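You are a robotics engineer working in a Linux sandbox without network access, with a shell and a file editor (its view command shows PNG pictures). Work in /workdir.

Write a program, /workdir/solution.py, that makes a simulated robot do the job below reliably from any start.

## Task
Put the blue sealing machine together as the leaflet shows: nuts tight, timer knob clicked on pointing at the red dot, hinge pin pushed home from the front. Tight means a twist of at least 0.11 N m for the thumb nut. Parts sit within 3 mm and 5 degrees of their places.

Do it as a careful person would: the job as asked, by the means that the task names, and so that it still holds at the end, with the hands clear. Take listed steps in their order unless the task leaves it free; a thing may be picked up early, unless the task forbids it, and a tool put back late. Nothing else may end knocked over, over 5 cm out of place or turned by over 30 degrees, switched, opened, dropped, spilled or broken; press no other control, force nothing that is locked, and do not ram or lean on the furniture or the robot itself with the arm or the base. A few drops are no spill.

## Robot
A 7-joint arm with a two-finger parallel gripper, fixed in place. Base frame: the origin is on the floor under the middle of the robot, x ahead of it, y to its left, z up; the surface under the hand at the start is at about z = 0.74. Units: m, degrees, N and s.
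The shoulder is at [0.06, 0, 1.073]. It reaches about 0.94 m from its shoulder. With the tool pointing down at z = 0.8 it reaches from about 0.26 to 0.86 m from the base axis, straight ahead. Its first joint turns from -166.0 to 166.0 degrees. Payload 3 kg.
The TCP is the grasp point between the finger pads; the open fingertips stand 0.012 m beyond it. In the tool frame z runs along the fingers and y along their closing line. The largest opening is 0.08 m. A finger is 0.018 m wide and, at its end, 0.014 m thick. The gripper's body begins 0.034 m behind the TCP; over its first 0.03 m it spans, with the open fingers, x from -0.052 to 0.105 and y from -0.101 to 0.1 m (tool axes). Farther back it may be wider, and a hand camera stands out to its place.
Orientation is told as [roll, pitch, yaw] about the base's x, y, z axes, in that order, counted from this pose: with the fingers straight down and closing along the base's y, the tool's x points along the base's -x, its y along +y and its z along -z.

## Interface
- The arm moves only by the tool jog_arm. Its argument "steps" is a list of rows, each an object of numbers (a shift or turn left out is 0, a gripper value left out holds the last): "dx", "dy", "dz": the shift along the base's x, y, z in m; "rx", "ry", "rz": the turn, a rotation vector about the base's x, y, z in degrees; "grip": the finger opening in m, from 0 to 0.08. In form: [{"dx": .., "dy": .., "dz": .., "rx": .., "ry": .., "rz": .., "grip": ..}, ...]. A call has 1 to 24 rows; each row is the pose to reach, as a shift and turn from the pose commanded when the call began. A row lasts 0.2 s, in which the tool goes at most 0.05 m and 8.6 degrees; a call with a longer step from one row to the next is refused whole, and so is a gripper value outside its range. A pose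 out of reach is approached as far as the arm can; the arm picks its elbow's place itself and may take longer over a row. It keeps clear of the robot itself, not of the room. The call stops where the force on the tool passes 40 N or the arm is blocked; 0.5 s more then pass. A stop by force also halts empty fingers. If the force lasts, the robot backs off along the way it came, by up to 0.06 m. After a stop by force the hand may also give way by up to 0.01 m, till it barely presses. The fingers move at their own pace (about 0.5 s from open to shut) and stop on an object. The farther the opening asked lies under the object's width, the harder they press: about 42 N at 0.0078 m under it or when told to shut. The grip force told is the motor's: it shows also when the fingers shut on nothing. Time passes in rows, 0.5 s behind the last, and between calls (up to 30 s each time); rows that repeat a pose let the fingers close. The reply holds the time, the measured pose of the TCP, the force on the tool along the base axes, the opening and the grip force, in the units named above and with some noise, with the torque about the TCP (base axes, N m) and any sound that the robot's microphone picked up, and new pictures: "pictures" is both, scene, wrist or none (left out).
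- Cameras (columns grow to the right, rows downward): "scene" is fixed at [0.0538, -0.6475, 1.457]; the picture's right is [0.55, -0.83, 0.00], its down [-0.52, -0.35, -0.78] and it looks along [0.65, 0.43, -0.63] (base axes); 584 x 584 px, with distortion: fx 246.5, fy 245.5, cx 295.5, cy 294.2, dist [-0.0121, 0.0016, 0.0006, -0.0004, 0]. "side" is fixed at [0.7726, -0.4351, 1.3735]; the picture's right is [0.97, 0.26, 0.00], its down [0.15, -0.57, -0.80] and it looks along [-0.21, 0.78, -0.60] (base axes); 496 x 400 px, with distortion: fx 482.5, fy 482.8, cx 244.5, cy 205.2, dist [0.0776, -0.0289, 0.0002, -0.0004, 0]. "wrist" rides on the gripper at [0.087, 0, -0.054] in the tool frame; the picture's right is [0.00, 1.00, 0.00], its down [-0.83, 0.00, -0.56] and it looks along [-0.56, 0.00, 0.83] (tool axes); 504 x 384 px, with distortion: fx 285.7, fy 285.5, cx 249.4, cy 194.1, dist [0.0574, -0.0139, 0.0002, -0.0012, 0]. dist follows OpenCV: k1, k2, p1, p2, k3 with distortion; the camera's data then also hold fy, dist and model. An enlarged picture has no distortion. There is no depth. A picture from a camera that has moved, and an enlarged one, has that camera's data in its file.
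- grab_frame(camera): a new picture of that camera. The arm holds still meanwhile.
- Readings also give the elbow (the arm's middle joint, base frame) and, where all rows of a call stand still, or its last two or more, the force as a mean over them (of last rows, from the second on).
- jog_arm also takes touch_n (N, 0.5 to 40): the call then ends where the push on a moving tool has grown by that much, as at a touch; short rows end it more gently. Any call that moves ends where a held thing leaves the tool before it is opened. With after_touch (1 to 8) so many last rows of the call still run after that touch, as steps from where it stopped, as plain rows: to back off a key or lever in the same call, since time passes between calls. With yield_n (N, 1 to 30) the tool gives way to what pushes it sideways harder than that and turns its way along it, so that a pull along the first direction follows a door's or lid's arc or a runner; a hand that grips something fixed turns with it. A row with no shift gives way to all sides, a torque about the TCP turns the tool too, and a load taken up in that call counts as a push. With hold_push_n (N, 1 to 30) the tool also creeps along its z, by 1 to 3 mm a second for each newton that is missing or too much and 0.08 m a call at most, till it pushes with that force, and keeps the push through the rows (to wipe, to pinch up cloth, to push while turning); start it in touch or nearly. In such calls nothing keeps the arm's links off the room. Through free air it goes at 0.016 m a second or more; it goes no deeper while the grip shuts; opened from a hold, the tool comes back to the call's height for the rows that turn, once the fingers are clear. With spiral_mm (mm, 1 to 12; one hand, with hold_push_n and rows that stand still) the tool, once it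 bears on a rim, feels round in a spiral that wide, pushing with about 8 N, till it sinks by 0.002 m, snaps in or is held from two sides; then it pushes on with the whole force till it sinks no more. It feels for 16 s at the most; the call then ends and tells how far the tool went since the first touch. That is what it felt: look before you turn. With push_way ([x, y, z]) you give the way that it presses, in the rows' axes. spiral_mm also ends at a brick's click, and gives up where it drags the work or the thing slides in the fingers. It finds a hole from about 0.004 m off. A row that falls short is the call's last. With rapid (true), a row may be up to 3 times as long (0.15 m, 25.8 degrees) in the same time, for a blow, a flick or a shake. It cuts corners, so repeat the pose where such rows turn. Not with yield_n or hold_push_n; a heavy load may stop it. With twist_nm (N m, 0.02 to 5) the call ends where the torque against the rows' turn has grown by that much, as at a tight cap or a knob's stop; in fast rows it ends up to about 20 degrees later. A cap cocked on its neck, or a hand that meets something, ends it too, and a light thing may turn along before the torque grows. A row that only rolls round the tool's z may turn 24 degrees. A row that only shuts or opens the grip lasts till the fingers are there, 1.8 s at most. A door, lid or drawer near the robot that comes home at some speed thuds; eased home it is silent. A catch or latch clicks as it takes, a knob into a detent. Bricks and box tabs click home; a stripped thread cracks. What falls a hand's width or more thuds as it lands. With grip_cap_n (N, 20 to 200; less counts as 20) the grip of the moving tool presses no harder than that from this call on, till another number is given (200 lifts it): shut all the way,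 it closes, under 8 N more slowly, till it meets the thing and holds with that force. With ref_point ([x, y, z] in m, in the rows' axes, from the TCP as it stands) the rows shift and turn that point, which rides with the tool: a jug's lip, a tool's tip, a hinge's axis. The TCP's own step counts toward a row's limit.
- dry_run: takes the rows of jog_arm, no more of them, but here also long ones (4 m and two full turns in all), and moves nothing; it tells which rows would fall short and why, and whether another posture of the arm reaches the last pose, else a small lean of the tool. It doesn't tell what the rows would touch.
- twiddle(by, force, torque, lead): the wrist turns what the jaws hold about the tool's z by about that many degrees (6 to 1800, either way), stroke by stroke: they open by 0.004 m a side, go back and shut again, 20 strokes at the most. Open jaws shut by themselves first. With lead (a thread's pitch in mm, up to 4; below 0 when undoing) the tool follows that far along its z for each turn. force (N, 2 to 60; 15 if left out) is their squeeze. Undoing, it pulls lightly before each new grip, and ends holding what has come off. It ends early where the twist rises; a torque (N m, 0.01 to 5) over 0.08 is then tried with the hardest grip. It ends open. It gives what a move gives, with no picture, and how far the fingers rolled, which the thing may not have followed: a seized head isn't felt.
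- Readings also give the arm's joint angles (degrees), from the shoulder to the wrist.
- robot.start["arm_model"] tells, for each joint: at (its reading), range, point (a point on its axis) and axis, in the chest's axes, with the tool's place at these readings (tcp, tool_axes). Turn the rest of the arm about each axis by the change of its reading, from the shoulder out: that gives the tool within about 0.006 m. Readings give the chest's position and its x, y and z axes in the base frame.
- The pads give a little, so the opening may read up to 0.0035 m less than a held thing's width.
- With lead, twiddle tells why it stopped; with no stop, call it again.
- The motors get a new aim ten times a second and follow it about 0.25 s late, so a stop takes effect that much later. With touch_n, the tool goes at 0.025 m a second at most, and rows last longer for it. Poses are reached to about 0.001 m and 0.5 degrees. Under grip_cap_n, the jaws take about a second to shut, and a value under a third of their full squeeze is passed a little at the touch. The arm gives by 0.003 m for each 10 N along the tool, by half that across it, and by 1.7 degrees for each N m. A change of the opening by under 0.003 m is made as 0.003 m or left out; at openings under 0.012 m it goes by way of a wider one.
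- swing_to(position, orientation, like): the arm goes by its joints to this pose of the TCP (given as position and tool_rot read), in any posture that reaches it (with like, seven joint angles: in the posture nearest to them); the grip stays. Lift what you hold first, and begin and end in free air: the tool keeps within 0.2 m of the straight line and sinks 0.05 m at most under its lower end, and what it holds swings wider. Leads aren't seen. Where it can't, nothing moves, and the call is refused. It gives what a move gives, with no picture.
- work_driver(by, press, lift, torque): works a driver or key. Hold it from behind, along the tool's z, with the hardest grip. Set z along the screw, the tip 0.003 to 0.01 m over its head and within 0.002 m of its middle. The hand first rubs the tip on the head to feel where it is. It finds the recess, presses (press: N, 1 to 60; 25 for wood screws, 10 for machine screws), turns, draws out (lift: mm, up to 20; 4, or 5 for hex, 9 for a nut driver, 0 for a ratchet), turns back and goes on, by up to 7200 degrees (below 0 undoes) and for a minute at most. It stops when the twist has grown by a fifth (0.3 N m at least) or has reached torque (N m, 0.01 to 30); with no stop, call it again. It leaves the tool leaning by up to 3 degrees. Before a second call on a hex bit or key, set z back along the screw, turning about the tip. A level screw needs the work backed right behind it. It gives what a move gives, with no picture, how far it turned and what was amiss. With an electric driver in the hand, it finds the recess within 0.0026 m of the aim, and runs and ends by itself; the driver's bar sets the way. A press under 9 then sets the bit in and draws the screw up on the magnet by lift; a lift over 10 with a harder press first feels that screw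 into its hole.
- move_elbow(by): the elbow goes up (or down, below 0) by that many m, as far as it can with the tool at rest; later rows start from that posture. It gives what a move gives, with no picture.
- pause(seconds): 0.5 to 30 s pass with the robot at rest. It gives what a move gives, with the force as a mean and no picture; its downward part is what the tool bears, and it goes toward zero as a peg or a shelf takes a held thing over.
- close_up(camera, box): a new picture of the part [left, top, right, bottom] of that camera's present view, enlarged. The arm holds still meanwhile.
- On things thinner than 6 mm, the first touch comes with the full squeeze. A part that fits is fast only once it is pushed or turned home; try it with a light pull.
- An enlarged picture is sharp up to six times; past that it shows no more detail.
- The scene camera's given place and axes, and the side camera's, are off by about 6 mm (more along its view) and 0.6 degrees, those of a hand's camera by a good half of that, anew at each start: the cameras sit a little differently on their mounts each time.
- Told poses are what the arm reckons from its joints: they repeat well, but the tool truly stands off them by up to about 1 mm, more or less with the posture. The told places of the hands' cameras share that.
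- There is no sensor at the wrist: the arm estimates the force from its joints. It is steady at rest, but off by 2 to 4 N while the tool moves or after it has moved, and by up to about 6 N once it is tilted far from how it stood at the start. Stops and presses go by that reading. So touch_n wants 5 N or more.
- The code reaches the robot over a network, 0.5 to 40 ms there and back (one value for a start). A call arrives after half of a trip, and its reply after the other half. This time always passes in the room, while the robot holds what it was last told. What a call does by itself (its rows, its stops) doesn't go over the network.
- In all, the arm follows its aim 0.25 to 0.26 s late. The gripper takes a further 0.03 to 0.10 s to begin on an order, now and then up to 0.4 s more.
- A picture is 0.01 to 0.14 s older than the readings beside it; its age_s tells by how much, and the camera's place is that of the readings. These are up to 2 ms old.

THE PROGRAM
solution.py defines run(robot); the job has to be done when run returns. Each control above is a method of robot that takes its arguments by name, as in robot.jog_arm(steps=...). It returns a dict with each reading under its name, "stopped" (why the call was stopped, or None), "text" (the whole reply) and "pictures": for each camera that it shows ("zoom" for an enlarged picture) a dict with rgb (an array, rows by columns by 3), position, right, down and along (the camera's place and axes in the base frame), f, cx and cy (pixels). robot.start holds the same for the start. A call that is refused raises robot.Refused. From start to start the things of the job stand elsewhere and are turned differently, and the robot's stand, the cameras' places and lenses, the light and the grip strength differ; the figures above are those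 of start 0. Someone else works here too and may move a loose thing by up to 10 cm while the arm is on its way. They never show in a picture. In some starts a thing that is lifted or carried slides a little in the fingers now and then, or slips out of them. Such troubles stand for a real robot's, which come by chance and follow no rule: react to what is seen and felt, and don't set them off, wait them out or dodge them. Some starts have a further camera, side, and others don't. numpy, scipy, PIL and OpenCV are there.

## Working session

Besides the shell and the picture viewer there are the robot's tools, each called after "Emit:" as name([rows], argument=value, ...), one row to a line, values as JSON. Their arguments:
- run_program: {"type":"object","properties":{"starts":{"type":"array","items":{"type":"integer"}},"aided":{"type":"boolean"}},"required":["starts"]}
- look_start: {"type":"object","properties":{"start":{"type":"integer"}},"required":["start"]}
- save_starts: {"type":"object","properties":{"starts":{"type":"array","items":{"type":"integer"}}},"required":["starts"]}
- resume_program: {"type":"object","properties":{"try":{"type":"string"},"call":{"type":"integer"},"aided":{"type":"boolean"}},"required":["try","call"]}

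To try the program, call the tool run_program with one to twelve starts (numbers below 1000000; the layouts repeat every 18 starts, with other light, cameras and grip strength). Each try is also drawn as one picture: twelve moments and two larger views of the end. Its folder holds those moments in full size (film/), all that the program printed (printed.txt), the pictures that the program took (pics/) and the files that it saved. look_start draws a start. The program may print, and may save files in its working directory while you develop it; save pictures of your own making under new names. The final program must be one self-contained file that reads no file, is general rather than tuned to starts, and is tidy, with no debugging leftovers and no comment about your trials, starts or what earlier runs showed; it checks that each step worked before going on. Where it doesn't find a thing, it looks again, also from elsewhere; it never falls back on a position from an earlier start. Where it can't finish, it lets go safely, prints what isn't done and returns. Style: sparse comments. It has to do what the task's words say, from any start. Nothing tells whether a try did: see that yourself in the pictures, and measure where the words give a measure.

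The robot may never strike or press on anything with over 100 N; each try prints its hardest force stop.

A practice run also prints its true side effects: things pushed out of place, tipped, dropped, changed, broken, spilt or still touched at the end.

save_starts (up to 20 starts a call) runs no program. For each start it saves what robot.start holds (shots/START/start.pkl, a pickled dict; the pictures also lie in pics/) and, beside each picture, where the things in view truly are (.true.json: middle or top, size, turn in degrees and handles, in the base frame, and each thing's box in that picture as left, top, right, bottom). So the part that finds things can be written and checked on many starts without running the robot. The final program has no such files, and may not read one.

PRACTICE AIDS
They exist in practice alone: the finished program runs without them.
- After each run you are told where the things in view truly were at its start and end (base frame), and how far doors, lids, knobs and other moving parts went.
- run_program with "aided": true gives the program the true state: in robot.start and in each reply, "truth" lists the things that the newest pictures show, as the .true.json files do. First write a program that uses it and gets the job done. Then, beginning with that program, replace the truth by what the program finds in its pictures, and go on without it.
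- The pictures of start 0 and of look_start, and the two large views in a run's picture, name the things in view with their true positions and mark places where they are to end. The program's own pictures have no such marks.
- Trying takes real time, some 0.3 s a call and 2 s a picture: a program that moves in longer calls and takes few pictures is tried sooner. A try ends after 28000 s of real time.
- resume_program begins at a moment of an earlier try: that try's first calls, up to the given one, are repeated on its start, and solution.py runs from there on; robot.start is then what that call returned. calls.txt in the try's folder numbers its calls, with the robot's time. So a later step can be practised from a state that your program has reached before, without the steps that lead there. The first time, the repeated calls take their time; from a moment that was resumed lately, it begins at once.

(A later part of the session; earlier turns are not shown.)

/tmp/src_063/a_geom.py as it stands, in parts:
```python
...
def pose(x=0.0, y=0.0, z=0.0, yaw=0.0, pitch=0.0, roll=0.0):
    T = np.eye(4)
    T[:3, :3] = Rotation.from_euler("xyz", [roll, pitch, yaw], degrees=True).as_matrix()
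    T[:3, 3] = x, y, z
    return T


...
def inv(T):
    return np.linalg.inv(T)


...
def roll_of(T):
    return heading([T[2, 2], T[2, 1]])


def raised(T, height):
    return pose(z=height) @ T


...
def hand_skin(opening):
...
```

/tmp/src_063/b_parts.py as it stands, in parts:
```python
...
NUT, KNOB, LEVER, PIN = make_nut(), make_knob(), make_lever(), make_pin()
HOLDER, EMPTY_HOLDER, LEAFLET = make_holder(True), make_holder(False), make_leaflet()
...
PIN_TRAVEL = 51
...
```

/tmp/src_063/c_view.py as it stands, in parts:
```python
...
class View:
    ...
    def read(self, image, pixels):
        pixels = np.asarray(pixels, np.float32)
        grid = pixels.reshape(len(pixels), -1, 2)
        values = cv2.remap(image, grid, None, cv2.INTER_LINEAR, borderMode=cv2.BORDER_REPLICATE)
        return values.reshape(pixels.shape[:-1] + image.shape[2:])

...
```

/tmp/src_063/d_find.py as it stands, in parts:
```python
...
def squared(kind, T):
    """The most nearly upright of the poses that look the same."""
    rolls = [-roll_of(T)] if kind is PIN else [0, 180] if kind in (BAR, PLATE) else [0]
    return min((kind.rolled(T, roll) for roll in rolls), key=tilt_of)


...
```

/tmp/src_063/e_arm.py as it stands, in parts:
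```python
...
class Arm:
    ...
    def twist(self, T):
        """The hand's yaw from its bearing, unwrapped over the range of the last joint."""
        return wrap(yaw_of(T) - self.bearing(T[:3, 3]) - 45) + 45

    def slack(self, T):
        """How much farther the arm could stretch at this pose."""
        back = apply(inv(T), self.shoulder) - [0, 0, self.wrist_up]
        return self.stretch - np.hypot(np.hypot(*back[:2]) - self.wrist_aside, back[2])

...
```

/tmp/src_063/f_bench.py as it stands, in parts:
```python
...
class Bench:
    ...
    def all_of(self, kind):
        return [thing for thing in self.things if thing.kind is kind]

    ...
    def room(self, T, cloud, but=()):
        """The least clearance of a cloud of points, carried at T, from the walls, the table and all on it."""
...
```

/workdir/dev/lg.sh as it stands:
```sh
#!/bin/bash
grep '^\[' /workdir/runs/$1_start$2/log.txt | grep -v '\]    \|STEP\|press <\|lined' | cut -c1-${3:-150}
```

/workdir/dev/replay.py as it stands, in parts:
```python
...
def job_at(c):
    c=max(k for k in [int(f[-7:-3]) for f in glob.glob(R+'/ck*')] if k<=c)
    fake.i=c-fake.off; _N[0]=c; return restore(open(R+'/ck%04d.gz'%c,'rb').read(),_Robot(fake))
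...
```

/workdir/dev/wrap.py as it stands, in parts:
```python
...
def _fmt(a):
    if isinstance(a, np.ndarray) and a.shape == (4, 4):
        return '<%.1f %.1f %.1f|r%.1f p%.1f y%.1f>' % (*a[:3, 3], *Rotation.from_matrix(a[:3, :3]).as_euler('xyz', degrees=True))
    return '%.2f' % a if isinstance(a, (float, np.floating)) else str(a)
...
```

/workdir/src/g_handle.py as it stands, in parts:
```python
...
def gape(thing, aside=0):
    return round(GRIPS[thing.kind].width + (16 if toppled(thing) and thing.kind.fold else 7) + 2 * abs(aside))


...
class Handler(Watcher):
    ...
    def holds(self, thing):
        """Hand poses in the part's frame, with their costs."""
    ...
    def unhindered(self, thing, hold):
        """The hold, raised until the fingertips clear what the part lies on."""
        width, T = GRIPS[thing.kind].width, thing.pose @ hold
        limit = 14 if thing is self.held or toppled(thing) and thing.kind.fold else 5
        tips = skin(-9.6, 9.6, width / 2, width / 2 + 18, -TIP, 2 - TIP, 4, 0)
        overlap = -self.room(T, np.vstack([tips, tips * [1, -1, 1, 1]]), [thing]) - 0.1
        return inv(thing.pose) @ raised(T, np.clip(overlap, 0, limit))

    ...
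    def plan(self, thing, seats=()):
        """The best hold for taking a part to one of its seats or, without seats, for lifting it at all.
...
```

Emit:
run_program(starts=[309,312,313,314,315,316,317,318,319,320,321,322])

```text
start 309: the program ran to its end; ended at 974 s after 774 calls; force stops 1, the hardest at 40 N; side effects: none; picture: runs/073_start309/film.png
truly, at the start (base frame, m): sealer base middle [0.491, 0.127, 0.788], turned 84.0 degrees; insulating bar middle [0.652, 0.52, 0.754], turned -14.0 degrees; heating wire middle [0.629, 0.431, 0.753], turned -14.0 degrees; wire cover middle [0.64, 0.475, 0.756], turned -14.0 degrees; clamp plate middle [0.663, 0.561, 0.753], turned -14.0 degrees; clamp plate middle [0.619, 0.392, 0.753], turned -14.0 degrees; pressing arm middle [0.753, 0.168, 0.755], turned -111.0 degrees; hinge pin middle [0.615, 0.004, 0.767], turned -72.0 degrees; thumb nut middle [0.654, 0.08, 0.747], turned 65.0 degrees; thumb nut middle [0.687, -0.069, 0.747], turned 78.0 degrees; thumb nut middle [0.737, -0.012, 0.747], turned 21.0 degrees; thumb nut middle [0.855, -0.072, 0.747], turned 123.0 degrees; timer knob middle [0.891, -0.029, 0.748], turned -171.0 degrees; pin block middle [0.616, 0.004, 0.761], turned -72.0 degrees
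truly, at the end (base frame, m): sealer base middle [0.491, 0.127, 0.788], turned 83.0 degrees; insulating bar middle [0.494, 0.147, 0.8], turned 83.0 degrees; heating wire middle [0.494, 0.147, 0.804], turned 83.0 degrees; wire cover middle [0.494, 0.148, 0.802], turned 83.0 degrees; clamp plate middle [0.52, 0.144, 0.801], turned 83.0 degrees; clamp plate middle [0.469, 0.15, 0.801], turned 83.0 degrees; pressing arm middle [0.493, 0.139, 0.822], turned 83.0 degrees; hinge pin middle [0.48, 0.004, 0.825], turned 83.0 degrees; thumb nut middle [0.475, 0.205, 0.81], turned 49.0 degrees; thumb nut middle [0.512, 0.09, 0.81], turned 77.0 degrees; thumb nut middle [0.461, 0.096, 0.81], turned 1.0 degrees; thumb nut middle [0.526, 0.199, 0.81], turned 136.0 degrees; timer knob middle [0.537, 0.254, 0.807], turned 83.0 degrees; pin block middle [0.615, 0.004, 0.761], turned -72.0 degrees; tartlet insert middle [0.575, -0.216, 0.751], turned -91.0 degrees; short divider middle [0.65, -0.216, 0.759], turned -90.0 degrees

start 312: the program ran to its end; ended at 905 s after 746 calls; force stops 0; side effects: none; picture: runs/073_start312/film.png
truly, at the start (base frame, m): sealer base middle [0.758, 0.059, 0.788], turned -89.0 degrees; insulating bar middle [0.735, 0.402, 0.754], turned -23.0 degrees; heating wire middle [0.7, 0.318, 0.753], turned -23.0 degrees; wire cover middle [0.718, 0.36, 0.756], turned -23.0 degrees; clamp plate middle [0.752, 0.442, 0.753], turned -23.0 degrees; clamp plate middle [0.684, 0.28, 0.753], turned -23.0 degrees; pressing arm middle [0.582, 0.055, 0.755], turned -80.0 degrees; hinge pin middle [0.526, -0.192, 0.767], turned -81.0 degrees; thumb nut middle [0.647, -0.16, 0.747], turned 109.0 degrees; thumb nut middle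 [0.743, -0.134, 0.747], turned 102.0 degrees; thumb nut middle [0.604, -0.144, 0.747], turned 23.0 degrees; thumb nut middle [0.67, -0.099, 0.747], turned -153.0 degrees; timer knob middle [0.819, -0.189, 0.748], turned -16.0 degrees; pin block middle [0.527, -0.192, 0.761], turned -80.0 degrees; tartlet insert middle [0.525, -0.366, 0.751], turned -91.0 degrees; short divider middle [0.6, -0.366, 0.759], turned -90.0 degrees
truly, at the end (base frame, m): sealer base middle [0.759, 0.059, 0.788], turned -90.0 degrees; insulating bar middle [0.759, 0.039, 0.8], turned 90.0 degrees; heating wire middle [0.759, 0.039, 0.804], turned 91.0 degrees; wire cover middle [0.76, 0.04, 0.802], turned 90.0 degrees; clamp plate middle [0.735, 0.039, 0.801], turned 90.0 degrees; clamp plate middle [0.786, 0.039, 0.801], turned 90.0 degrees; pressing arm middle [0.76, 0.048, 0.822], turned -90.0 degrees; hinge pin middle [0.754, 0.184, 0.825], turned -90.0 degrees; thumb nut middle [0.734, 0.094, 0.81], turned 95.0 degrees; thumb nut middle [0.734, -0.016, 0.81], turned 157.0 degrees; thumb nut middle [0.785, -0.015, 0.81], turned -18.0 degrees; thumb nut middle [0.785, 0.095, 0.81], turned 174.0 degrees; timer knob middle [0.731, -0.072, 0.807], turned -90.0 degrees; parts rest middle [0.718, 0.361, 0.746], turned -113.0 degrees; sealer leaflet middle [0.925, 0.061, 0.873], turned -90.0 degrees; pin block middle [0.526, -0.192, 0.761], turned -81.0 degrees

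start 313: the program ran to its end; ended at 1020 s after 797 calls; force stops 0; side effects: none; picture: runs/073_start313/film.png
truly, at the start (base frame, m): sealer base middle [0.782, 0.079, 0.788], turned -89.0 degrees; insulating bar middle [0.679, 0.445, 0.754], turned 0.0 degrees; heating wire middle [0.679, 0.354, 0.753], turned 0.0 degrees; wire cover middle [0.679, 0.399, 0.756], turned 0.0 degrees; clamp plate middle [0.68, 0.488, 0.753], turned 0.0 degrees; clamp plate middle [0.679, 0.313, 0.753], turned 0.0 degrees; pressing arm middle [0.603, 0.085, 0.755], turned -69.0 degrees; hinge pin middle [0.578, -0.148, 0.767], turned -113.0 degrees; thumb nut middle [0.674, -0.111, 0.747], turned 99.0 degrees; thumb nut middle [0.719, -0.213, 0.747], turned 93.0 degrees; thumb nut middle [0.722, -0.104, 0.747], turned -110.0 degrees; thumb nut middle [0.667, -0.149, 0.747], turned 136.0 degrees; timer knob middle [0.828, -0.133, 0.748], turned 178.0 degrees; parts rest middle [0.679, 0.4, 0.746], turned -90.0 degrees
truly, at the end (base frame, m): sealer base middle [0.782, 0.079, 0.788], turned -89.0 degrees; insulating bar middle [0.782, 0.059, 0.8], turned 91.0 degrees; heating wire middle [0.783, 0.058, 0.804], turned 91.0 degrees; wire cover middle [0.783, 0.059, 0.802], turned 91.0 degrees; clamp plate middle [0.758, 0.058, 0.801], turned 91.0 degrees; clamp plate middle [0.808, 0.059, 0.801], turned 91.0 degrees; pressing arm middle [0.783, 0.067, 0.822], turned -89.0 degrees; hinge pin middle [0.775, 0.204, 0.825], turned -89.0 degrees; thumb nut middle [0.809, 0.004, 0.81], turned 72.0 degrees; thumb nut middle [0.758, 0.003, 0.81], turned 67.0 degrees; thumb nut middle [0.807, 0.114, 0.81], turned -106.0 degrees; thumb nut middle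 [0.756, 0.113, 0.81], turned -151.0 degrees; timer knob middle [0.756, -0.053, 0.807], turned -88.0 degrees; parts rest middle [0.679, 0.4, 0.746], turned -90.0 degrees; sealer leaflet middle [0.968, 0.136, 0.873], turned -89.0 degrees; pin block middle [0.579, -0.148, 0.761], turned -113.0 degrees

start 314: the program ran to its end; ended at 1102 s after 899 calls; force stops 0; side effects: none; picture: runs/073_start314/film.png
truly, at the start (base frame, m): sealer base middle [0.8, 0.281, 0.788], turned -97.0 degrees; insulating bar middle [0.609, 0.618, 0.754], turned 4.0 degrees; heating wire middle [0.615, 0.527, 0.753], turned 4.0 degrees; wire cover middle [0.612, 0.572, 0.756], turned 4.0 degrees; clamp plate middle [0.606, 0.661, 0.753], turned 4.0 degrees; clamp plate middle [0.618, 0.486, 0.753], turned 4.0 degrees; pressing arm middle [0.637, 0.286, 0.755], turned -70.0 degrees; hinge pin middle [0.564, 0.074, 0.767], turned -101.0 degrees; thumb nut middle [0.665, 0.098, 0.747], turned 92.0 degrees; thumb nut middle [0.682, -0.025, 0.747], turned 137.0 degrees; thumb nut middle [0.723, 0.075, 0.747], turned 102.0 degrees; thumb nut middle [0.626, 0.105, 0.747], turned 103.0 degrees; timer knob middle [0.822, 0.041, 0.748], turned -9.0 degrees; parts rest middle [0.612, 0.573, 0.746], turned -86.0 degrees
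truly, at the end (base frame, m): sealer base middle [0.799, 0.281, 0.788], turned -97.0 degrees; insulating bar middle [0.796, 0.262, 0.8], turned 83.0 degrees; heating wire middle [0.795, 0.261, 0.804], turned 83.0 degrees; wire cover middle [0.795, 0.262, 0.802], turned 83.0 degrees; clamp plate middle [0.771, 0.264, 0.801], turned 83.0 degrees; clamp plate middle [0.821, 0.257, 0.801], turned 83.0 degrees; pressing arm middle [0.798, 0.27, 0.822], turned -97.0 degrees; hinge pin middle [0.81, 0.406, 0.825], turned 83.0 degrees; thumb nut middle [0.778, 0.319, 0.81], turned 66.0 degrees; thumb nut middle [0.828, 0.312, 0.81], turned 146.0 degrees; thumb nut middle [0.764, 0.21, 0.81], turned 92.0 degrees; thumb nut middle [0.814, 0.203, 0.81], turned 61.0 degrees; timer knob middle [0.753, 0.155, 0.807], turned -97.0 degrees; sealer leaflet middle [0.974, 0.319, 0.873], turned -90.0 degrees; parts rest middle [0.612, 0.573, 0.746], turned -86.0 degrees; pin block middle [0.564, 0.074, 0.761], turned -101.0 degrees

start 315: the program ran to its end; ended at 955 s after 765 calls; force stops 0; side effects: none; picture: runs/073_start315/film.png
truly, at the start (base frame, m): sealer base middle [0.697, 0.147, 0.788], turned -76.0 degrees; insulating bar middle [0.622, 0.509, 0.754], turned -16.0 degrees; heating wire middle [0.597, 0.421, 0.753], turned -16.0 degrees; wire cover middle [0.61, 0.464, 0.756], turned -16.0 degrees; clamp plate middle [0.634, 0.55, 0.753], turned -16.0 degrees; clamp plate middle [0.586, 0.382, 0.753], turned -16.0 degrees; pressing arm middle [0.538, 0.13, 0.755], turned -93.0 degrees; hinge pin middle [0.461, -0.022, 0.767], turned -109.0 degrees; thumb nut middle [0.595, -0.026, 0.747], turned 80.0 degrees; thumb nut middle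 [0.596, -0.089, 0.747], turned -95.0 degrees; thumb nut middle [0.802, 0.032, 0.747], turned 90.0 degrees; thumb nut middle [0.632, -0.085, 0.747], turned 83.0 degrees; timer knob middle [0.779, -0.129, 0.748], turned 132.0 degrees; pin block middle [0.461, -0.023, 0.761], turned -109.0 degrees; tartlet insert middle [0.525, -0.266, 0.751], turned -91.0 degrees; short divider middle [0.6, -0.266, 0.759], turned -90.0 degrees
truly, at the end (base frame, m): sealer base middle [0.695, 0.146, 0.788], turned -77.0 degrees; insulating bar middle [0.7, 0.126, 0.8], turned 103.0 degrees; heating wire middle [0.7, 0.126, 0.804], turned 103.0 degrees; wire cover middle [0.7, 0.127, 0.802], turned 103.0 degrees; clamp plate middle [0.675, 0.121, 0.801], turned -77.0 degrees; clamp plate middle [0.724, 0.132, 0.801], turned 103.0 degrees; pressing arm middle [0.698, 0.135, 0.822], turned -77.0 degrees; hinge pin middle [0.662, 0.266, 0.825], turned -77.0 degrees; thumb nut middle [0.662, 0.174, 0.81], turned 67.0 degrees; thumb nut middle [0.712, 0.186, 0.81], turned -94.0 degrees; thumb nut middle [0.737, 0.079, 0.81], turned 108.0 degrees; thumb nut middle [0.687, 0.067, 0.81], turned 69.0 degrees; timer knob middle [0.697, 0.012, 0.807], turned -77.0 degrees; parts rest middle [0.61, 0.465, 0.746], turned -106.0 degrees; pin block middle [0.461, -0.022, 0.761], turned -109.0 degrees; sealer leaflet middle [0.924, 0.169, 0.873], turned -90.0 degrees

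start 316: the program ran to its end; ended at 883 s after 720 calls; force stops 0; side effects: none; picture: runs/073_start316/film.png
truly, at the start (base frame, m): sealer base middle [0.794, 0.184, 0.788], turned -97.0 degrees; insulating bar middle [0.642, 0.549, 0.754], turned 5.0 degrees; heating wire middle [0.65, 0.458, 0.753], turned 5.0 degrees; wire cover middle [0.646, 0.503, 0.756], turned 5.0 degrees; clamp plate middle [0.638, 0.592, 0.753], turned 5.0 degrees; clamp plate middle [0.654, 0.418, 0.753], turned 5.0 degrees; pressing arm middle [0.531, 0.234, 0.755], turned -138.0 degrees; hinge pin middle [0.495, 0.053, 0.767], turned -57.0 degrees; thumb nut middle [0.698, 0.11, 0.747], turned 67.0 degrees; thumb nut middle [0.62, -0.066, 0.747], turned 64.0 degrees; thumb nut middle [0.704, 0.063, 0.747], turned 94.0 degrees; thumb nut middle [0.608, -0.011, 0.747], turned 76.0 degrees; timer knob middle [0.79, -0.028, 0.748], turned -17.0 degrees; pin block middle [0.495, 0.053, 0.761], turned -57.0 degrees; tartlet insert middle [0.575, -0.216, 0.751], turned -91.0 degrees; short divider middle [0.65, -0.216, 0.759], turned -90.0 degrees
truly, at the end (base frame, m): sealer base middle [0.792, 0.183, 0.788], turned -98.0 degrees; insulating bar middle [0.789, 0.163, 0.8], turned 82.0 degrees; heating wire middle [0.789, 0.163, 0.804], turned 82.0 degrees; wire cover middle [0.79, 0.164, 0.802], turned 82.0 degrees; clamp plate middle [0.765, 0.166, 0.801], turned 82.0 degrees; clamp plate middle [0.815, 0.16, 0.801], turned 82.0 degrees; pressing arm middle [0.791, 0.172, 0.822], turned -98.0 degrees; hinge pin middle [0.804, 0.308, 0.825], turned -98.0 degrees; thumb nut middle [0.757, 0.112, 0.81], turned 69.0 degrees; thumb nut middle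 [0.772, 0.221, 0.81], turned 40.0 degrees; thumb nut middle [0.822, 0.215, 0.81], turned 10.0 degrees; thumb nut middle [0.808, 0.106, 0.81], turned 56.0 degrees; timer knob middle [0.746, 0.057, 0.807], turned -99.0 degrees; sealer leaflet middle [0.971, 0.201, 0.873], turned -89.0 degrees; parts rest middle [0.646, 0.504, 0.746], turned -85.0 degrees; pin block middle [0.495, 0.054, 0.761], turned -57.0 degrees

start 317: the program ran to its end; ended at 898 s after 744 calls; force stops 0; side effects: none; picture: runs/073_start317/film.png
truly, at the start (base frame, m): sealer base middle [0.798, -0.021, 0.788], turned -91.0 degrees; insulating bar middle [0.782, 0.363, 0.754], turned -7.0 degrees; heating wire middle [0.771, 0.273, 0.753], turned -7.0 degrees; wire cover middle [0.777, 0.317, 0.756], turned -7.0 degrees; clamp plate middle [0.787, 0.406, 0.753], turned -7.0 degrees; clamp plate middle [0.766, 0.232, 0.753], turned -7.0 degrees; pressing arm middle [0.624, -0.034, 0.755], turned -93.0 degrees; hinge pin middle [0.504, -0.139, 0.767], turned -83.0 degrees; thumb nut middle [0.678, -0.176, 0.747], turned 74.0 degrees; thumb nut middle [0.66, -0.274, 0.747], turned 88.0 degrees; thumb nut middle [0.835, -0.201, 0.747], turned 78.0 degrees; thumb nut middle [0.711, -0.304, 0.747], turned 125.0 degrees; timer knob middle [0.73, -0.246, 0.748], turned 150.0 degrees; pin block middle [0.504, -0.14, 0.761], turned -83.0 degrees; tartlet insert middle [0.575, -0.416, 0.751], turned -91.0 degrees; short divider middle [0.65, -0.416, 0.759], turned -90.0 degrees
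truly, at the end (base frame, m): sealer base middle [0.796, -0.022, 0.788], turned -91.0 degrees; insulating bar middle [0.796, -0.042, 0.8], turned 89.0 degrees; heating wire middle [0.796, -0.041, 0.804], turned 89.0 degrees; wire cover middle [0.796, -0.041, 0.802], turned 89.0 degrees; clamp plate middle [0.771, -0.041, 0.801], turned 89.0 degrees; clamp plate middle [0.821, -0.042, 0.801], turned 89.0 degrees; pressing arm middle [0.796, -0.034, 0.822], turned -91.0 degrees; hinge pin middle [0.794, 0.103, 0.825], turned -91.0 degrees; thumb nut middle [0.82, -0.097, 0.81], turned 69.0 degrees; thumb nut middle [0.772, 0.014, 0.81], turned 90.0 degrees; thumb nut middle [0.769, -0.096, 0.81], turned -1.0 degrees; thumb nut middle [0.823, 0.013, 0.81], turned 110.0 degrees; timer knob middle [0.765, -0.152, 0.807], turned -91.0 degrees; sealer leaflet middle [0.972, -0.003, 0.873], turned -90.0 degrees; parts rest middle [0.777, 0.318, 0.746], turned -97.0 degrees; pin block middle [0.504, -0.139, 0.761], turned -83.0 degrees

start 318: the program ran to its end; ended at 1042 s after 807 calls; force stops 0; side effects: none; picture: runs/073_start318/film.png
truly, at the start (base frame, m): sealer base middle [0.735, 0.114, 0.788], turned -93.0 degrees; insulating bar middle [0.732, 0.486, 0.754], turned -22.0 degrees; heating wire middle [0.697, 0.402, 0.753], turned -22.0 degrees; wire cover middle [0.714, 0.443, 0.756], turned -22.0 degrees; clamp plate middle [0.748, 0.526, 0.753], turned -22.0 degrees; clamp plate middle [0.681, 0.364, 0.753], turned -22.0 degrees; pressing arm middle [0.497, 0.192, 0.755], turned -150.0 degrees; hinge pin middle [0.515, -0.018, 0.767], turned -112.0 degrees; thumb nut middle [0.586, -0.005, 0.747], turned 93.0 degrees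; thumb nut middle [0.508, -0.095, 0.747], turned 78.0 degrees; thumb nut middle [0.629, -0.099, 0.747], turned 93.0 degrees; thumb nut middle [0.815, -0.064, 0.747], turned 79.0 degrees; timer knob middle [0.737, -0.1, 0.748], turned 9.0 degrees
truly, at the end (base frame, m): sealer base middle [0.736, 0.114, 0.788], turned -93.0 degrees; insulating bar middle [0.735, 0.094, 0.8], turned 87.0 degrees; heating wire middle [0.735, 0.094, 0.804], turned 87.0 degrees; wire cover middle [0.736, 0.094, 0.802], turned 87.0 degrees; clamp plate middle [0.71, 0.096, 0.801], turned 87.0 degrees; clamp plate middle [0.761, 0.092, 0.801], turned 87.0 degrees; pressing arm middle [0.736, 0.102, 0.822], turned -93.0 degrees; hinge pin middle [0.739, 0.239, 0.825], turned -93.0 degrees; thumb nut middle [0.713, 0.15, 0.81], turned 66.0 degrees; thumb nut middle [0.757, 0.037, 0.81], turned 7.0 degrees; thumb nut middle [0.763, 0.147, 0.81], turned 64.0 degrees; thumb nut middle [0.706, 0.04, 0.81], turned 60.0 degrees; timer knob middle [0.7, -0.015, 0.807], turned -93.0 degrees; sealer leaflet middle [0.924, 0.174, 0.873], turned -91.0 degrees; parts rest middle [0.715, 0.444, 0.746], turned -112.0 degrees; pin block middle [0.515, -0.019, 0.761], turned -112.0 degrees

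start 319: the program ran to its end; ended at 965 s after 772 calls; force stops 0; side effects: none; picture: runs/073_start319/film.png
truly, at the start (base frame, m): sealer base middle [0.711, 0.101, 0.788], turned 80.0 degrees; insulating bar middle [0.672, 0.457, 0.754], turned 7.0 degrees; heating wire middle [0.683, 0.366, 0.753], turned 7.0 degrees; wire cover middle [0.677, 0.411, 0.756], turned 7.0 degrees; clamp plate middle [0.666, 0.499, 0.753], turned 7.0 degrees; clamp plate middle [0.688, 0.326, 0.753], turned 7.0 degrees; pressing arm middle [0.567, 0.075, 0.755], turned 95.0 degrees; hinge pin middle [0.542, -0.139, 0.767], turned -113.0 degrees; thumb nut middle [0.687, -0.093, 0.747], turned 98.0 degrees; thumb nut middle [0.799, -0.179, 0.747], turned 98.0 degrees; thumb nut middle [0.739, -0.096, 0.747], turned 60.0 degrees; thumb nut middle [0.711, -0.208, 0.747], turned 120.0 degrees; timer knob middle [0.83, -0.134, 0.748], turned -11.0 degrees
truly, at the end (base frame, m): sealer base middle [0.71, 0.101, 0.788], turned 80.0 degrees; insulating bar middle [0.713, 0.121, 0.8], turned 80.0 degrees; heating wire middle [0.713, 0.121, 0.804], turned 81.0 degrees; wire cover middle [0.713, 0.122, 0.802], turned 80.0 degrees; clamp plate middle [0.738, 0.117, 0.801], turned 80.0 degrees; clamp plate middle [0.688, 0.125, 0.801], turned 80.0 degrees; pressing arm middle [0.712, 0.113, 0.822], turned 80.0 degrees; hinge pin middle [0.693, -0.022, 0.825], turned 80.0 degrees; thumb nut middle [0.697, 0.18, 0.81], turned 28.0 degrees; thumb nut middle [0.747, 0.171, 0.81], turned 86.0 degrees; thumb nut middle [0.679, 0.071, 0.81], turned 145.0 degrees; thumb nut middle [0.729, 0.063, 0.81], turned 100.0 degrees; timer knob middle [0.76, 0.226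, 0.807], turned 81.0 degrees; pin block middle [0.542, -0.139, 0.761], turned -113.0 degrees; sealer leaflet middle [0.944, 0.134, 0.873], turned -92.0 degrees; short divider middle [0.65, -0.316, 0.759], turned -90.0 degrees

start 320: the program ran to its end; ended at 881 s after 736 calls; force stops 0; side effects: none; picture: runs/073_start320/film.png
truly, at the start (base frame, m): sealer base middle [0.778, 0.097, 0.788], turned -102.0 degrees; insulating bar middle [0.756, 0.437, 0.754], turned -1.0 degrees; heating wire middle [0.754, 0.346, 0.753], turned -1.0 degrees; wire cover middle [0.755, 0.391, 0.756], turned -1.0 degrees; clamp plate middle [0.757, 0.48, 0.753], turned -1.0 degrees; clamp plate middle [0.753, 0.305, 0.753], turned -1.0 degrees; pressing arm middle [0.603, 0.093, 0.755], turned -66.0 degrees; hinge pin middle [0.68, -0.217, 0.767], turned -88.0 degrees; thumb nut middle [0.625, -0.098, 0.747], turned 63.0 degrees; thumb nut middle [0.572, -0.129, 0.747], turned 108.0 degrees; thumb nut middle [0.682, -0.144, 0.747], turned 105.0 degrees; thumb nut middle [0.724, -0.113, 0.747], turned 126.0 degrees; timer knob middle [0.813, -0.093, 0.748], turned -65.0 degrees; pin block middle [0.68, -0.217, 0.761], turned -88.0 degrees; tartlet insert middle [0.575, -0.316, 0.751], turned -91.0 degrees; short divider middle [0.65, -0.316, 0.759], turned -90.0 degrees
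truly, at the end (base frame, m): sealer base middle [0.777, 0.097, 0.788], turned -102.0 degrees; insulating bar middle [0.773, 0.078, 0.8], turned 78.0 degrees; heating wire middle [0.773, 0.077, 0.804], turned 78.0 degrees; wire cover middle [0.773, 0.077, 0.802], turned 78.0 degrees; clamp plate middle [0.748, 0.082, 0.801], turned 78.0 degrees; clamp plate middle [0.798, 0.072, 0.801], turned 78.0 degrees; pressing arm middle [0.775, 0.085, 0.822], turned -102.0 degrees; hinge pin middle [0.798, 0.22, 0.825], turned -102.0 degrees; thumb nut middle [0.759, 0.136, 0.81], turned 80.0 degrees; thumb nut middle [0.786, 0.018, 0.81], turned 121.0 degrees; thumb nut middle [0.809, 0.126, 0.81], turned 44.0 degrees; thumb nut middle [0.737, 0.029, 0.81], turned 66.0 degrees; timer knob middle [0.722, -0.025, 0.807], turned -102.0 degrees; parts rest middle [0.755, 0.392, 0.746], turned -91.0 degrees; sealer leaflet middle [0.968, 0.092, 0.873], turned -90.0 degrees

start 321: the program ran to its end; ended at 874 s after 637 calls; force stops 0; side effects: none; picture: runs/073_start321/film.png
truly, at the start (base frame, m): sealer base middle [0.698, 0.226, 0.788], turned -98.0 degrees; insulating bar middle [0.624, 0.594, 0.754], turned 7.0 degrees; heating wire middle [0.636, 0.504, 0.753], turned 7.0 degrees; wire cover middle [0.63, 0.548, 0.756], turned 7.0 degrees; clamp plate middle [0.619, 0.637, 0.753], turned 7.0 degrees; clamp plate middle [0.641, 0.463, 0.753], turned 7.0 degrees; pressing arm middle [0.458, 0.278, 0.755], turned -159.0 degrees; hinge pin middle [0.507, 0.024, 0.767], turned -102.0 degrees; thumb nut middle [0.564, 0.106, 0.747], turned 126.0 degrees; thumb nut middle [0.621, 0.029, 0.747], turned 118.0 degrees; thumb nut middle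 [0.69, 0.044, 0.747], turned 69.0 degrees; thumb nut middle [0.672, -0.023, 0.747], turned 114.0 degrees; timer knob middle [0.801, 0.049, 0.748], turned -155.0 degrees; pin block middle [0.507, 0.023, 0.761], turned -102.0 degrees; tartlet insert middle [0.525, -0.166, 0.751], turned -91.0 degrees; short divider middle [0.6, -0.166, 0.759], turned -90.0 degrees
truly, at the end (base frame, m): sealer base middle [0.696, 0.226, 0.788], turned -98.0 degrees; insulating bar middle [0.693, 0.206, 0.8], turned 82.0 degrees; heating wire middle [0.693, 0.206, 0.804], turned 82.0 degrees; wire cover middle [0.693, 0.207, 0.802], turned 82.0 degrees; clamp plate middle [0.669, 0.209, 0.801], turned 82.0 degrees; clamp plate middle [0.718, 0.202, 0.801], turned 82.0 degrees; pressing arm middle [0.458, 0.278, 0.755], turned -159.0 degrees; hinge pin middle [0.507, 0.024, 0.767], turned -102.0 degrees; thumb nut middle [0.711, 0.148, 0.81], turned 84.0 degrees; thumb nut middle [0.676, 0.264, 0.81], turned 124.0 degrees; thumb nut middle [0.698, 0.045, 0.748], turned 101.0 degrees; thumb nut middle [0.727, 0.257, 0.81], turned 76.0 degrees; timer knob middle [0.801, 0.049, 0.748], turned -155.0 degrees; pin block middle [0.507, 0.023, 0.761], turned -102.0 degrees; short divider middle [0.64, -0.166, 0.759], turned -90.0 degrees; long divider middle [0.68, -0.166, 0.759], turned -90.0 degrees
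Gave up: the thumb nut can't be taken as it lies. Not fitted: thumb nut, timer knob, pressing arm, hinge pin.

start 322: the program ran to its end; ended at 1073 s after 831 calls; force stops 0; side effects: none; picture: runs/073_start322/film.png
truly, at the start (base frame, m): sealer base middle [0.744, 0.343, 0.788], turned 92.0 degrees; insulating bar middle [0.566, 0.663, 0.754], turned 2.0 degrees; heating wire middle [0.569, 0.572, 0.753], turned 2.0 degrees; wire cover middle [0.568, 0.617, 0.756], turned 2.0 degrees; clamp plate middle [0.565, 0.706, 0.753], turned 2.0 degrees; clamp plate middle [0.57, 0.531, 0.753], turned 2.0 degrees; pressing arm middle [0.519, 0.348, 0.755], turned -145.0 degrees; hinge pin middle [0.517, 0.187, 0.767], turned -114.0 degrees; thumb nut middle [0.649, 0.206, 0.747], turned 94.0 degrees; thumb nut middle [0.616, 0.108, 0.747], turned 84.0 degrees; thumb nut middle [0.628, 0.159, 0.747], turned 88.0 degrees; thumb nut middle [0.574, 0.114, 0.747], turned 43.0 degrees; timer knob middle [0.716, 0.085, 0.748], turned -82.0 degrees; pin block middle [0.518, 0.187, 0.761], turned -114.0 degrees; tartlet insert middle [0.525, -0.066, 0.751], turned -91.0 degrees; short divider middle [0.6, -0.066, 0.759], turned -90.0 degrees
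truly, at the end (base frame, m): sealer base middle [0.744, 0.343, 0.788], turned 92.0 degrees; insulating bar middle [0.744, 0.363, 0.8], turned 92.0 degrees; heating wire middle [0.744, 0.363, 0.804], turned 92.0 degrees; wire cover middle [0.744, 0.364, 0.802], turned 92.0 degrees; clamp plate middle [0.77, 0.363, 0.801], turned 92.0 degrees; clamp plate middle [0.718, 0.363, 0.801], turned 92.0 degrees; pressing arm middle [0.744, 0.355, 0.822], turned 92.0 degrees; hinge pin middle [0.753, 0.218, 0.825], turned 92.0 degrees; thumb nut middle [0.767, 0.419, 0.81], turned 48.0 degrees; thumb nut middle [0.771, 0.309, 0.81], turned 69.0 degrees; thumb nut middle [0.72, 0.307, 0.81], turned 84.0 degrees; thumb nut middle [0.716, 0.417, 0.81], turned -13.0 degrees; timer knob middle [0.769, 0.475, 0.807], turned 94.0 degrees; sealer leaflet middle [0.915, 0.355, 0.873], turned -87.0 degrees; pin block middle [0.518, 0.187, 0.761], turned -114.0 degrees; long divider middle [0.68, -0.066, 0.759], turned -90.0 degrees
```

```bash
cd /workdir; for s in 309 312 313 314 315 316 317 318 319 320 321 322; do echo == $s; dev/lg.sh 073 $s 130 | grep -E "TROUBLE|Trace"; grep -c "limit" runs/073_start$s/replies.txt; done
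```

```text
== 309
[640 t793] TROUBLE the timer knob doesn't show as it should
1
== 312
0
== 313
[140 t181] TROUBLE stopped in row 16: the held thing left the tool; the commanded pose is now the measured one
[316 t401] TROUBLE stopped in row 5: the held thing left the tool; the commanded pose is now the measured one
0
== 314
[829 t1007] TROUBLE the hinge pin doesn't find its hole
0
== 315
0
== 316
0
== 317
0
== 318
[88 t186] TROUBLE the heating wire doesn't go down
[694 t894] TROUBLE the timer knob doesn't show as it should
0
== 319
[644 t809] TROUBLE the timer knob doesn't show as it should
0
== 320
0
== 321
[525 t691] TROUBLE stopped in row 4: the held thing left the tool; the commanded pose is now the measured one
[537 t712] TROUBLE the thumb nut can't be taken as it lies
[549 t732] TROUBLE the thumb nut can't be taken as it lies
[561 t751] TROUBLE the thumb nut can't be taken as it lies
[573 t770] TROUBLE the thumb nut can't be taken as it lies
[585 t790] TROUBLE the thumb nut can't be taken as it lies
[599 t814] TROUBLE the thumb nut can't be taken as it lies
[611 t834] TROUBLE the thumb nut can't be taken as it lies
[623 t852] TROUBLE the thumb nut can't be taken as it lies
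[635 t872] TROUBLE the thumb nut can't be taken as it lies
0
== 322
[437 t573] TROUBLE the thumb nut doesn't show as it should
0
```

```bash
cd /workdir && dev/lg.sh 073 321 170 | awk -F'[[ ]' '$2>=515 && $2<=549'; grep -B2 -A1 limit runs/073_start309/replies.txt | cut -c1-330; dev/lg.sh 073 314 150 | awk -F'[[ ]' '$2>=735'; dev/lg.sh 073 318 150 | awk -F'[[ ]' '$2>=58 && $2<=110'; python - <<'E'
import cv2,numpy as np,glob
def last(r,k): return cv2.imread(sorted(glob.glob(f'runs/{r}/pics/*_wrist.png'),key=lambda p:int(p.split('/')[-1].split('_')[0]))[k])
cv2.imwrite('pics/m.png',np.hstack([last('073_start321',-1),last('073_start321',-4),last('073_start314',-1)]))
E
```

```text
[517 t678] confirm thumb nut <688.6 42.5 741.4|r-0.0 p-0.0 y-0.0> 0.89 <688.5 42.3 741.8|r-0.0 p-0.0 y-3.4> 0.89
[524 t690] take thumb nut hold <0.2 -0.9 14.5|r0.0 p12.0 y-75.0> 0 err <-0.5 -0.3 -0.1|r-0.1 p0.2 y-0.2> 16.40 39.00 slack 158.96
[525 t691] TROUBLE stopped in row 4: the held thing left the tool; the commanded pose is now the measured one
[528 t698] candidate thumb nut <689.0 42.5 750.1|r154.2 p90.0 y168.9> 0.79
[534 t707] study thumb nut <689.1 42.9 749.2|r106.7 p89.9 y117.8> [0.27, 0.24, 0.99, 0.26, 0.24, 0.99, 0.36]
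[537 t712] confirm thumb nut <689.2 43.0 749.3|r91.6 p89.9 y102.3> 0.92
[537 t712] TROUBLE the thumb nut can't be taken as it lies
[540 t717] candidate thumb nut <689.0 42.6 750.1|r-179.6 p90.0 y-165.0> 0.81
[546 t727] study thumb nut <689.2 42.9 749.7|r38.2 p89.9 y49.3> [0.22, 0.22, 0.95, 0.26, 0.22, 0.95, 0.35]
[549 t732] confirm thumb nut <689.1 43.1 749.7|r33.2 p89.9 y44.0> 0.93
[549 t732] TROUBLE the thumb nut can't be taken as it lies
507 jog_arm {} 1 t: 619.1 | position: [0.4618, 0.0967, 0.8231] | tool_rot: [0.0, -0.2, -66.6] | wrist_force: [-0.6, 0.4, 1.3] | mean force: [-0.67, 0.7, 1.25] | torque: [0.04, -0.16, -0.01] | grip_width: 0.026 | finger_force: 0.0 | joint angles: [19.4, 9.2, -5.3, 153.4, 2.3, 17.4, 78.6] | joints allow a turn about the tool's z o
508 jog_arm {'rapid': True} 8 t: 621.2 | position: [0.464, 0.0963, 0.8235] | tool_rot: [0.0, 0.0, 93.7] | wrist_force: [-1.3, 0.4, 1.0] | torque: [0.05, -0.27, -0.06] | grip_width: 0.026 | finger_force: 0.2 | joint angles: [-6.9, 9.9, 18.2, 152.9, -10.1, 17.9, -73.0] | joints allow a turn about the tool's z of: [240.0, -170.0]
509 jog_arm {} 1 t: 622.0 | position: [0.4635, 0.0963, 0.824] | tool_rot: [0.3, 0.1, 93.5] | wrist_force: [-1.0, 1.2, 1.0] | mean force: [-2.36, 0.59, 3.05] | torque: [-0.05, -0.2, -0.18] | grip_width: 0.0207 | finger_force: 0.1 | joint angles: [-6.9, 9.7, 18.3, 152.9, -9.8, 18.4, -73.0] | joints allow a turn about the tool's z 
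510 jog_arm {} 1 t: 622.7 | position: [0.4634, 0.0963, 0.824] | tool_rot: [0.2, 0.1, 93.5] | wrist_force: [-0.7, 1.2, 0.9] | torque: [-0.03, -0.21, -0.17] | grip_width: 0.0207 | finger_force: 0.2 | joint angles: [-6.9, 9.7, 18.3, 152.9, -9.8, 18.3, -73.0] | joints allow a turn about the tool's z of: [240.0, -170.0] | stops so fa
[737 t912] lay 0 0.20 <1.3 0.5 4.7|r0.3 p1.1 y-0.0> [-2.  -3.9  0.4] None
[741 t915] INSPECT pressing arm <-1.2 0.5 3.3|r-0.0 p0.0 y-0.1> 0.76
[744 t918] INSPECT pressing arm <-1.5 0.7 1.7|r-0.1 p0.1 y-0.2> 0.60
[747 t924] confirm pin block <550.5 76.0 767.8|r0.1 p-0.1 y-11.2> 0.81 <550.5 76.0 767.8|r0.0 p-0.0 y-11.3> 0.83 <539.4 81.9 767.4|r0.0 p-0.0 y147.3> 
[753 t931] take pin block hold <-12.0 -0.0 4.5|r0.0 p-12.0 y-0.0> 0 err <0.3 -0.1 0.2|r-0.0 p-0.0 y-0.3> 14.60 28.50 slack 342.79
[754 t934] drawn [-1.1  1.2  0. ]
[754 t934] set down <499.0 141.8 755.1|r0.0 p-4.5 y17.6> <509.4 145.0 748.9|r-0.0 p7.5 y17.9>
[761 t943] confirm hinge pin <509.7 145.1 748.8|r-0.0 p7.5 y17.4> 0.63
[767 t949] take hinge pin hold <-12.0 0.0 4.5|r-0.0 p-12.0 y0.0> 0 err <0.4 -0.2 -0.1|r-0.0 p-0.1 y0.2> 14.60 28.00 slack 342.84
[767 t949] set down <499.1 141.6 754.9|r-0.0 p-4.6 y18.0> <509.4 145.0 748.9|r-0.0 p7.5 y17.9>
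[774 t958] confirm hinge pin <510.0 144.6 748.8|r-0.0 p7.5 y17.7> 0.70
[780 t964] take hinge pin hold <-12.0 0.0 4.5|r0.0 p-12.0 y-0.0> 0 err <-0.6 -0.3 0.2|r-0.1 p0.1 y0.0> 14.60 28.40 slack 342.49
[794 t975] touch <744.6 414.3 831.9|r-0.8 p-9.9 y-8.1> [-1.   2.7  1.2]
[795 t976] pin in 0 <-35.9 0.2 -0.2|r-0.1 p-0.0 y0.1> [-1.4  2.4  0.9]
[801 t982] touch <744.6 414.2 832.8|r-0.3 p-9.8 y-7.7> [-2.  -1.2 -3.2]
[802 t983] pin in 2 <-35.9 -0.0 0.9|r0.1 p0.2 y0.0> [-1.8 -1.3 -2.1]
[808 t988] touch <740.1 414.8 830.6|r-0.4 p-10.2 y-7.2> [-0.9  1.3 -1.7]
[809 t990] touch <741.5 415.6 830.9|r-0.4 p-10.2 y-7.2> [-1.   1.2 -1.5]
[810 t991] touch <744.8 414.3 830.2|r-0.4 p-10.2 y-7.1> [-2.6  1.9 -1.3]
[811 t992] pin in -2 <-35.4 0.2 -1.8|r-0.2 p-0.0 y0.1> [-1.8  0.8 -1.1]
[817 t998] touch <738.9 415.0 836.0|r-0.2 p-9.0 y-7.3> [-1.5  0.2  0.3]
[818 t1000] pin in 4 <-41.4 0.4 3.6|r-0.1 p-0.0 y0.1> [-0.8  1.3 -0.1]
[824 t1005] touch <739.3 415.0 828.0|r-0.2 p-8.5 y-7.3> [-0.8 -0.8  0.7]
[825 t1006] pin in -4 <-41.8 0.3 -4.4|r0.1 p0.1 y0.3> [-0.2 -0.5  0.2]
[829 t1007] TROUBLE the hinge pin doesn't find its hole
[833 t1012] set down <673.9 285.4 754.9|r0.1 p-1.1 y-21.4> <684.8 281.1 748.9|r0.0 p7.5 y-21.7>
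[840 t1021] confirm hinge pin <690.8 285.5 749.1|r0.0 p7.5 y-21.2> 0.19
[842 t1024] candidate hinge pin <690.5 297.1 749.2|r-0.0 p7.5 y10.9> 0.43
[848 t1032] study hinge pin <679.8 300.9 748.9|r0.0 p7.1 y146.0> [0.43, 0.43]
[848 t1032] candidate hinge pin <679.8 291.9 749.5|r0.0 p7.5 y-132.7> 0.41
[854 t1041] study hinge pin <690.0 295.3 749.3|r-0.1 p8.1 y-11.8> [0.45, 0.35]
[858 t1051] candidate hinge pin <680.6 302.0 748.2|r0.0 p7.5 y136.7> 0.46
[864 t1062] study hinge pin <690.6 293.6 749.3|r0.0 p7.9 y-33.2> [0.69, 0.43]
[867 t1068] confirm hinge pin <690.6 293.9 749.3|r-0.0 p7.9 y-33.3> 0.76
[873 t1074] take hinge pin hold <-12.0 0.0 4.5|r0.0 p-12.0 y-0.0> 0 err <0.1 -0.3 0.1|r-0.0 p-0.1 y-0.1> 14.60 28.40 slack 114.31
[888 t1087] pin in 0 <-16.9 -0.3 -0.5|r0.1 p0.2 y0.1> [-0.5  0.9 -2.9]
[892 t1096] touch <772.1 411.7 834.2|r-0.1 p-10.0 y-8.4> [-1.  -0.1 -2. ]
[893 t1097] pushed <-22.3 0.9 5.3|r0.1 p-9.9 y-0.1> [-1.1 -0.3 -2.5] True
[897 t1100] INSPECT hinge pin <0.3 0.2 -0.1|r0.0 p0.0 y0.4> 0.95
[899 t1102] end 2073.47 116.76
[62 t158] lay 0 4.70 <-0.3 0.0 5.6|r0.1 p-0.5 y0.1> [-0.2 -0.3  0.9] stopped in row 7: the force on the tool changed by as much as was asked; the comm
[66 t161] INSPECT insulating bar <0.5 -0.1 0.4|r-0.0 p-0.1 y0.0> 1.00
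[68 t169] confirm heating wire <698.0 402.9 753.3|r-0.0 p0.1 y157.6> 0.98 <697.9 402.9 753.6|r-0.0 p-0.0 y-22.5> 0.98
[74 t175] take heating wire hold <-22.0 0.0 7.6|r-0.0 p0.0 y0.0> 0 err <-0.0 0.2 -0.0|r0.0 p0.1 y-0.0> 3.60 40.10 slack 57.00
[88 t186] lay 0 3.50 <0.6 0.0 6.4|r-0.3 p-3.4 y-0.5> [ 0.  -1.  -0.4] None
[88 t186] TROUBLE the heating wire doesn't go down
[104 t196] lay 0 5.50 <0.2 -0.2 6.2|r0.2 p-0.9 y-0.4> [ 0.  -0.8  1.2] None
[108 t199] INSPECT heating wire <0.3 -0.0 0.5|r0.0 p0.0 y-0.1> 0.63
[110 t207] confirm wire cover <715.8 444.1 753.3|r-0.0 p-0.2 y157.6> 0.47 <715.8 444.1 753.2|r-0.0 p-0.2 y157.6> 0.47
```

View /workdir/pics/m.png

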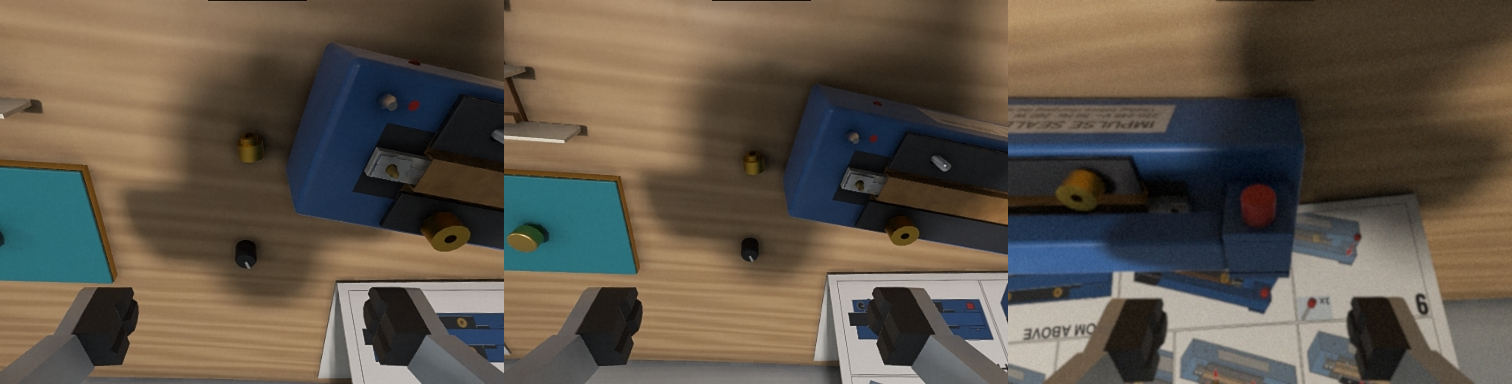

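```bash
cd /workdir && grep -n "def hand_skin" -A16 src/a_geom.py; cat > /tmp/t7.py <<'E'
RUN='073_start314'; exec(open('/workdir/dev/replay.py').read())
j=job_at(746); t=j.all_of(HOLDER)[0]; seat=j.steps[0][2][0]
print(_fmt(j.base.pose),[_fmt(l.pose) for l in j.all_of(LEAFLET)], j.plan(t,[seat]))
out=[]
for c,h in j.holds(t):
    h=j.unhindered(t,h); hh=inv(squared(PIN,inv(h))); r=[]
    for back in (0,3,PIN_TRAVEL):
        T=j.base.pose@seat@pose(-back)@hh; cl=hand_skin(gape(t)); b=cl[:,3]>3
        r+=[j.arm.slack(T),j.room(T,cl[b],[t]),j.room(raised(T,.8),cl[~b],[t])]
    if abs(roll_of(h))<1 and -100<j.arm.twist(T)<190: print(c,_fmt(h),round(j.arm.twist(T)),np.array(r))
E
python /tmp/t7.py | cut -c1-150 | head -26
```

```text
203:def hand_skin(opening):
204-    boxes = [skin(-22, 22, -102, 102, 34, 65, 12, 4), skin(-31, 31, -104, 104, 65, 100, 30, 4),
205-             skin(22, 52, -25, 25, 40, 100, 14, 4), skin(-116, -75, -14, 14, 46, 88, 14, 4),
206-             skin(-55, 55, -90, 55, 105, 260, 40, 4)]
207-    for side in (-1, 1):
208-        inner = side * opening / 2
209-        boxes += [skin(-9.6, 9.6, inner, inner + 14.3 * side, -TIP, 9, 3.5, 0.2),
210-                  skin(-11, 11, inner + 8 * side, inner + 26 * side, 11, 37, 7, 1)]
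211-    return np.vstack(boxes)
212-
213-
214-def finger_shape(opening):
215-    shape = Shape()
216-    for side in (-1, 1):
217-        inner = side * opening / 2
218-        shape.block(-9.5, 9.5, inner, inner + side * 14, -12, 9)
219-        shape.block(-11, 11, inner + side * 8, inner + side * 21, 6, 20)
<797.0 261.1 799.2|r0.1 p-0.2 y-97.1> ['<879.0 320.2 742.8|r0.0 p0.0 y-89.9>'] (array([[  0.98,  -0.  ,  -0.21, -11.96],
       [ -0.  ,   1.  ,   0.  ,   0.  ],
       [  0.21,  -0.  ,   0.98,   4.5 ],
       [  0.  ,   0.  ,   0.  ,   1.  ]]), 0)
2.0 <-11.0 0.0 4.6|r0.0 p0.0 y0.0> -39 [-24.52  23.7    1.25 -22.12  23.7    4.25  15.79  29.7   39.  ]
5.0 <-11.5 0.0 4.6|r0.0 p-6.0 y0.0> -39 [-7.63 22.34  0.67 -5.25 23.49  3.67 32.16 32.8  39.  ]
5.0 <-10.5 0.0 4.6|r-0.0 p6.0 y0.0> -39 [-42.44  21.19   1.93 -40.    21.19   2.88  -1.59  24.02  38.06]
8.0 <-12.0 0.0 4.5|r-0.0 p-12.0 y0.0> -39 [ 8.03 22.86  0.21 10.37 22.86  3.21 47.29 36.02 39.  ]
8.0 <-10.0 0.0 4.5|r-0.0 p12.0 y0.0> -39 [-61.13  17.91   1.01 -58.67  17.91   1.63 -19.77  17.91  36.67]
10.5 <-12.3 0.0 4.4|r0.0 p-17.0 y0.0> -39 [19.98 22.01 -0.09 22.3  22.01  2.91 58.81 40.03 39.  ]
10.5 <-9.7 0.0 4.4|r-0.0 p17.0 y0.0> -39 [-77.14  12.55  -0.1  -74.65  12.55   0.69 -35.35  12.55  35.4 ]
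13.0 <-12.7 0.0 4.3|r0.0 p-22.0 y-0.0> -39 [30.81 21.51 -0.3  33.11 24.51  2.7  69.24 42.19 39.  ]
13.0 <-9.3 0.0 4.3|r0.0 p22.0 y0.0> -39 [-93.39   8.77  -1.29 -90.88   6.97  -0.15 -51.2    6.97  34.04]
15.5 <-13.1 0.0 4.1|r0.0 p-27.0 y0.0> -39 [40.46 24.49 -0.43 42.74 24.49  2.57 78.51 41.95 39.  ]
15.5 <-8.9 0.0 4.1|r-0.0 p27.0 y0.0> -39 [-109.74    5.77   -2.37 -107.22    5.77   -0.88  -67.17    1.23   32.36]
0.0 <-11.0 0.0 4.6|r0.0 p0.0 y180.0> 141 [-24.52  23.7    1.25 -22.12  23.7    4.25  15.79  35.7   39.  ]
3.0 <-10.5 0.0 4.6|r0.0 p-6.0 y180.0> 141 [-42.44  21.19   1.93 -40.    21.19   2.88  -1.59  23.3   38.06]
3.0 <-11.5 0.0 4.6|r0.0 p6.0 y180.0> 141 [-7.63 22.34  0.67 -5.25 23.49  3.67 32.16 40.21 39.  ]
6.0 <-10.0 0.0 4.5|r0.0 p-12.0 y180.0> 141 [-61.13  18.28   1.01 -58.67  18.28   1.63 -19.77  13.32  36.67]
6.0 <-12.0 0.0 4.5|r0.0 p12.0 y180.0> 141 [ 8.03 22.86  0.21 10.37 22.86  3.21 47.29 44.56 39.  ]
8.5 <-9.7 0.0 4.4|r0.0 p-17.0 y180.0> 141 [-77.14  15.58  -0.1  -74.65  15.58   0.69 -35.35   5.51  35.4 ]
8.5 <-12.3 0.0 4.4|r0.0 p17.0 y180.0> 141 [19.98 22.01 -0.09 22.3  22.01  2.91 58.81 48.3  39.  ]
11.0 <-9.3 0.0 4.3|r0.0 p-22.0 y180.0> 141 [-93.39  11.51  -1.29 -90.88  12.65  -0.15 -51.2   -1.2   34.04]
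11.0 <-12.7 0.0 4.3|r0.0 p22.0 y180.0> 141 [30.81 21.51 -0.3  33.11 24.51  2.7  69.24 52.11 39.  ]
13.5 <-8.9 0.0 4.1|r0.0 p-27.0 y180.0> 141 [-109.74    6.2    -2.37 -107.22    8.78   -0.88  -67.17   -5.18   32.36]
13.5 <-13.1 0.0 4.1|r0.0 p27.0 y180.0> 141 [40.46 24.49 -0.43 42.74 24.49  2.57 78.51 55.38 39.  ]
```

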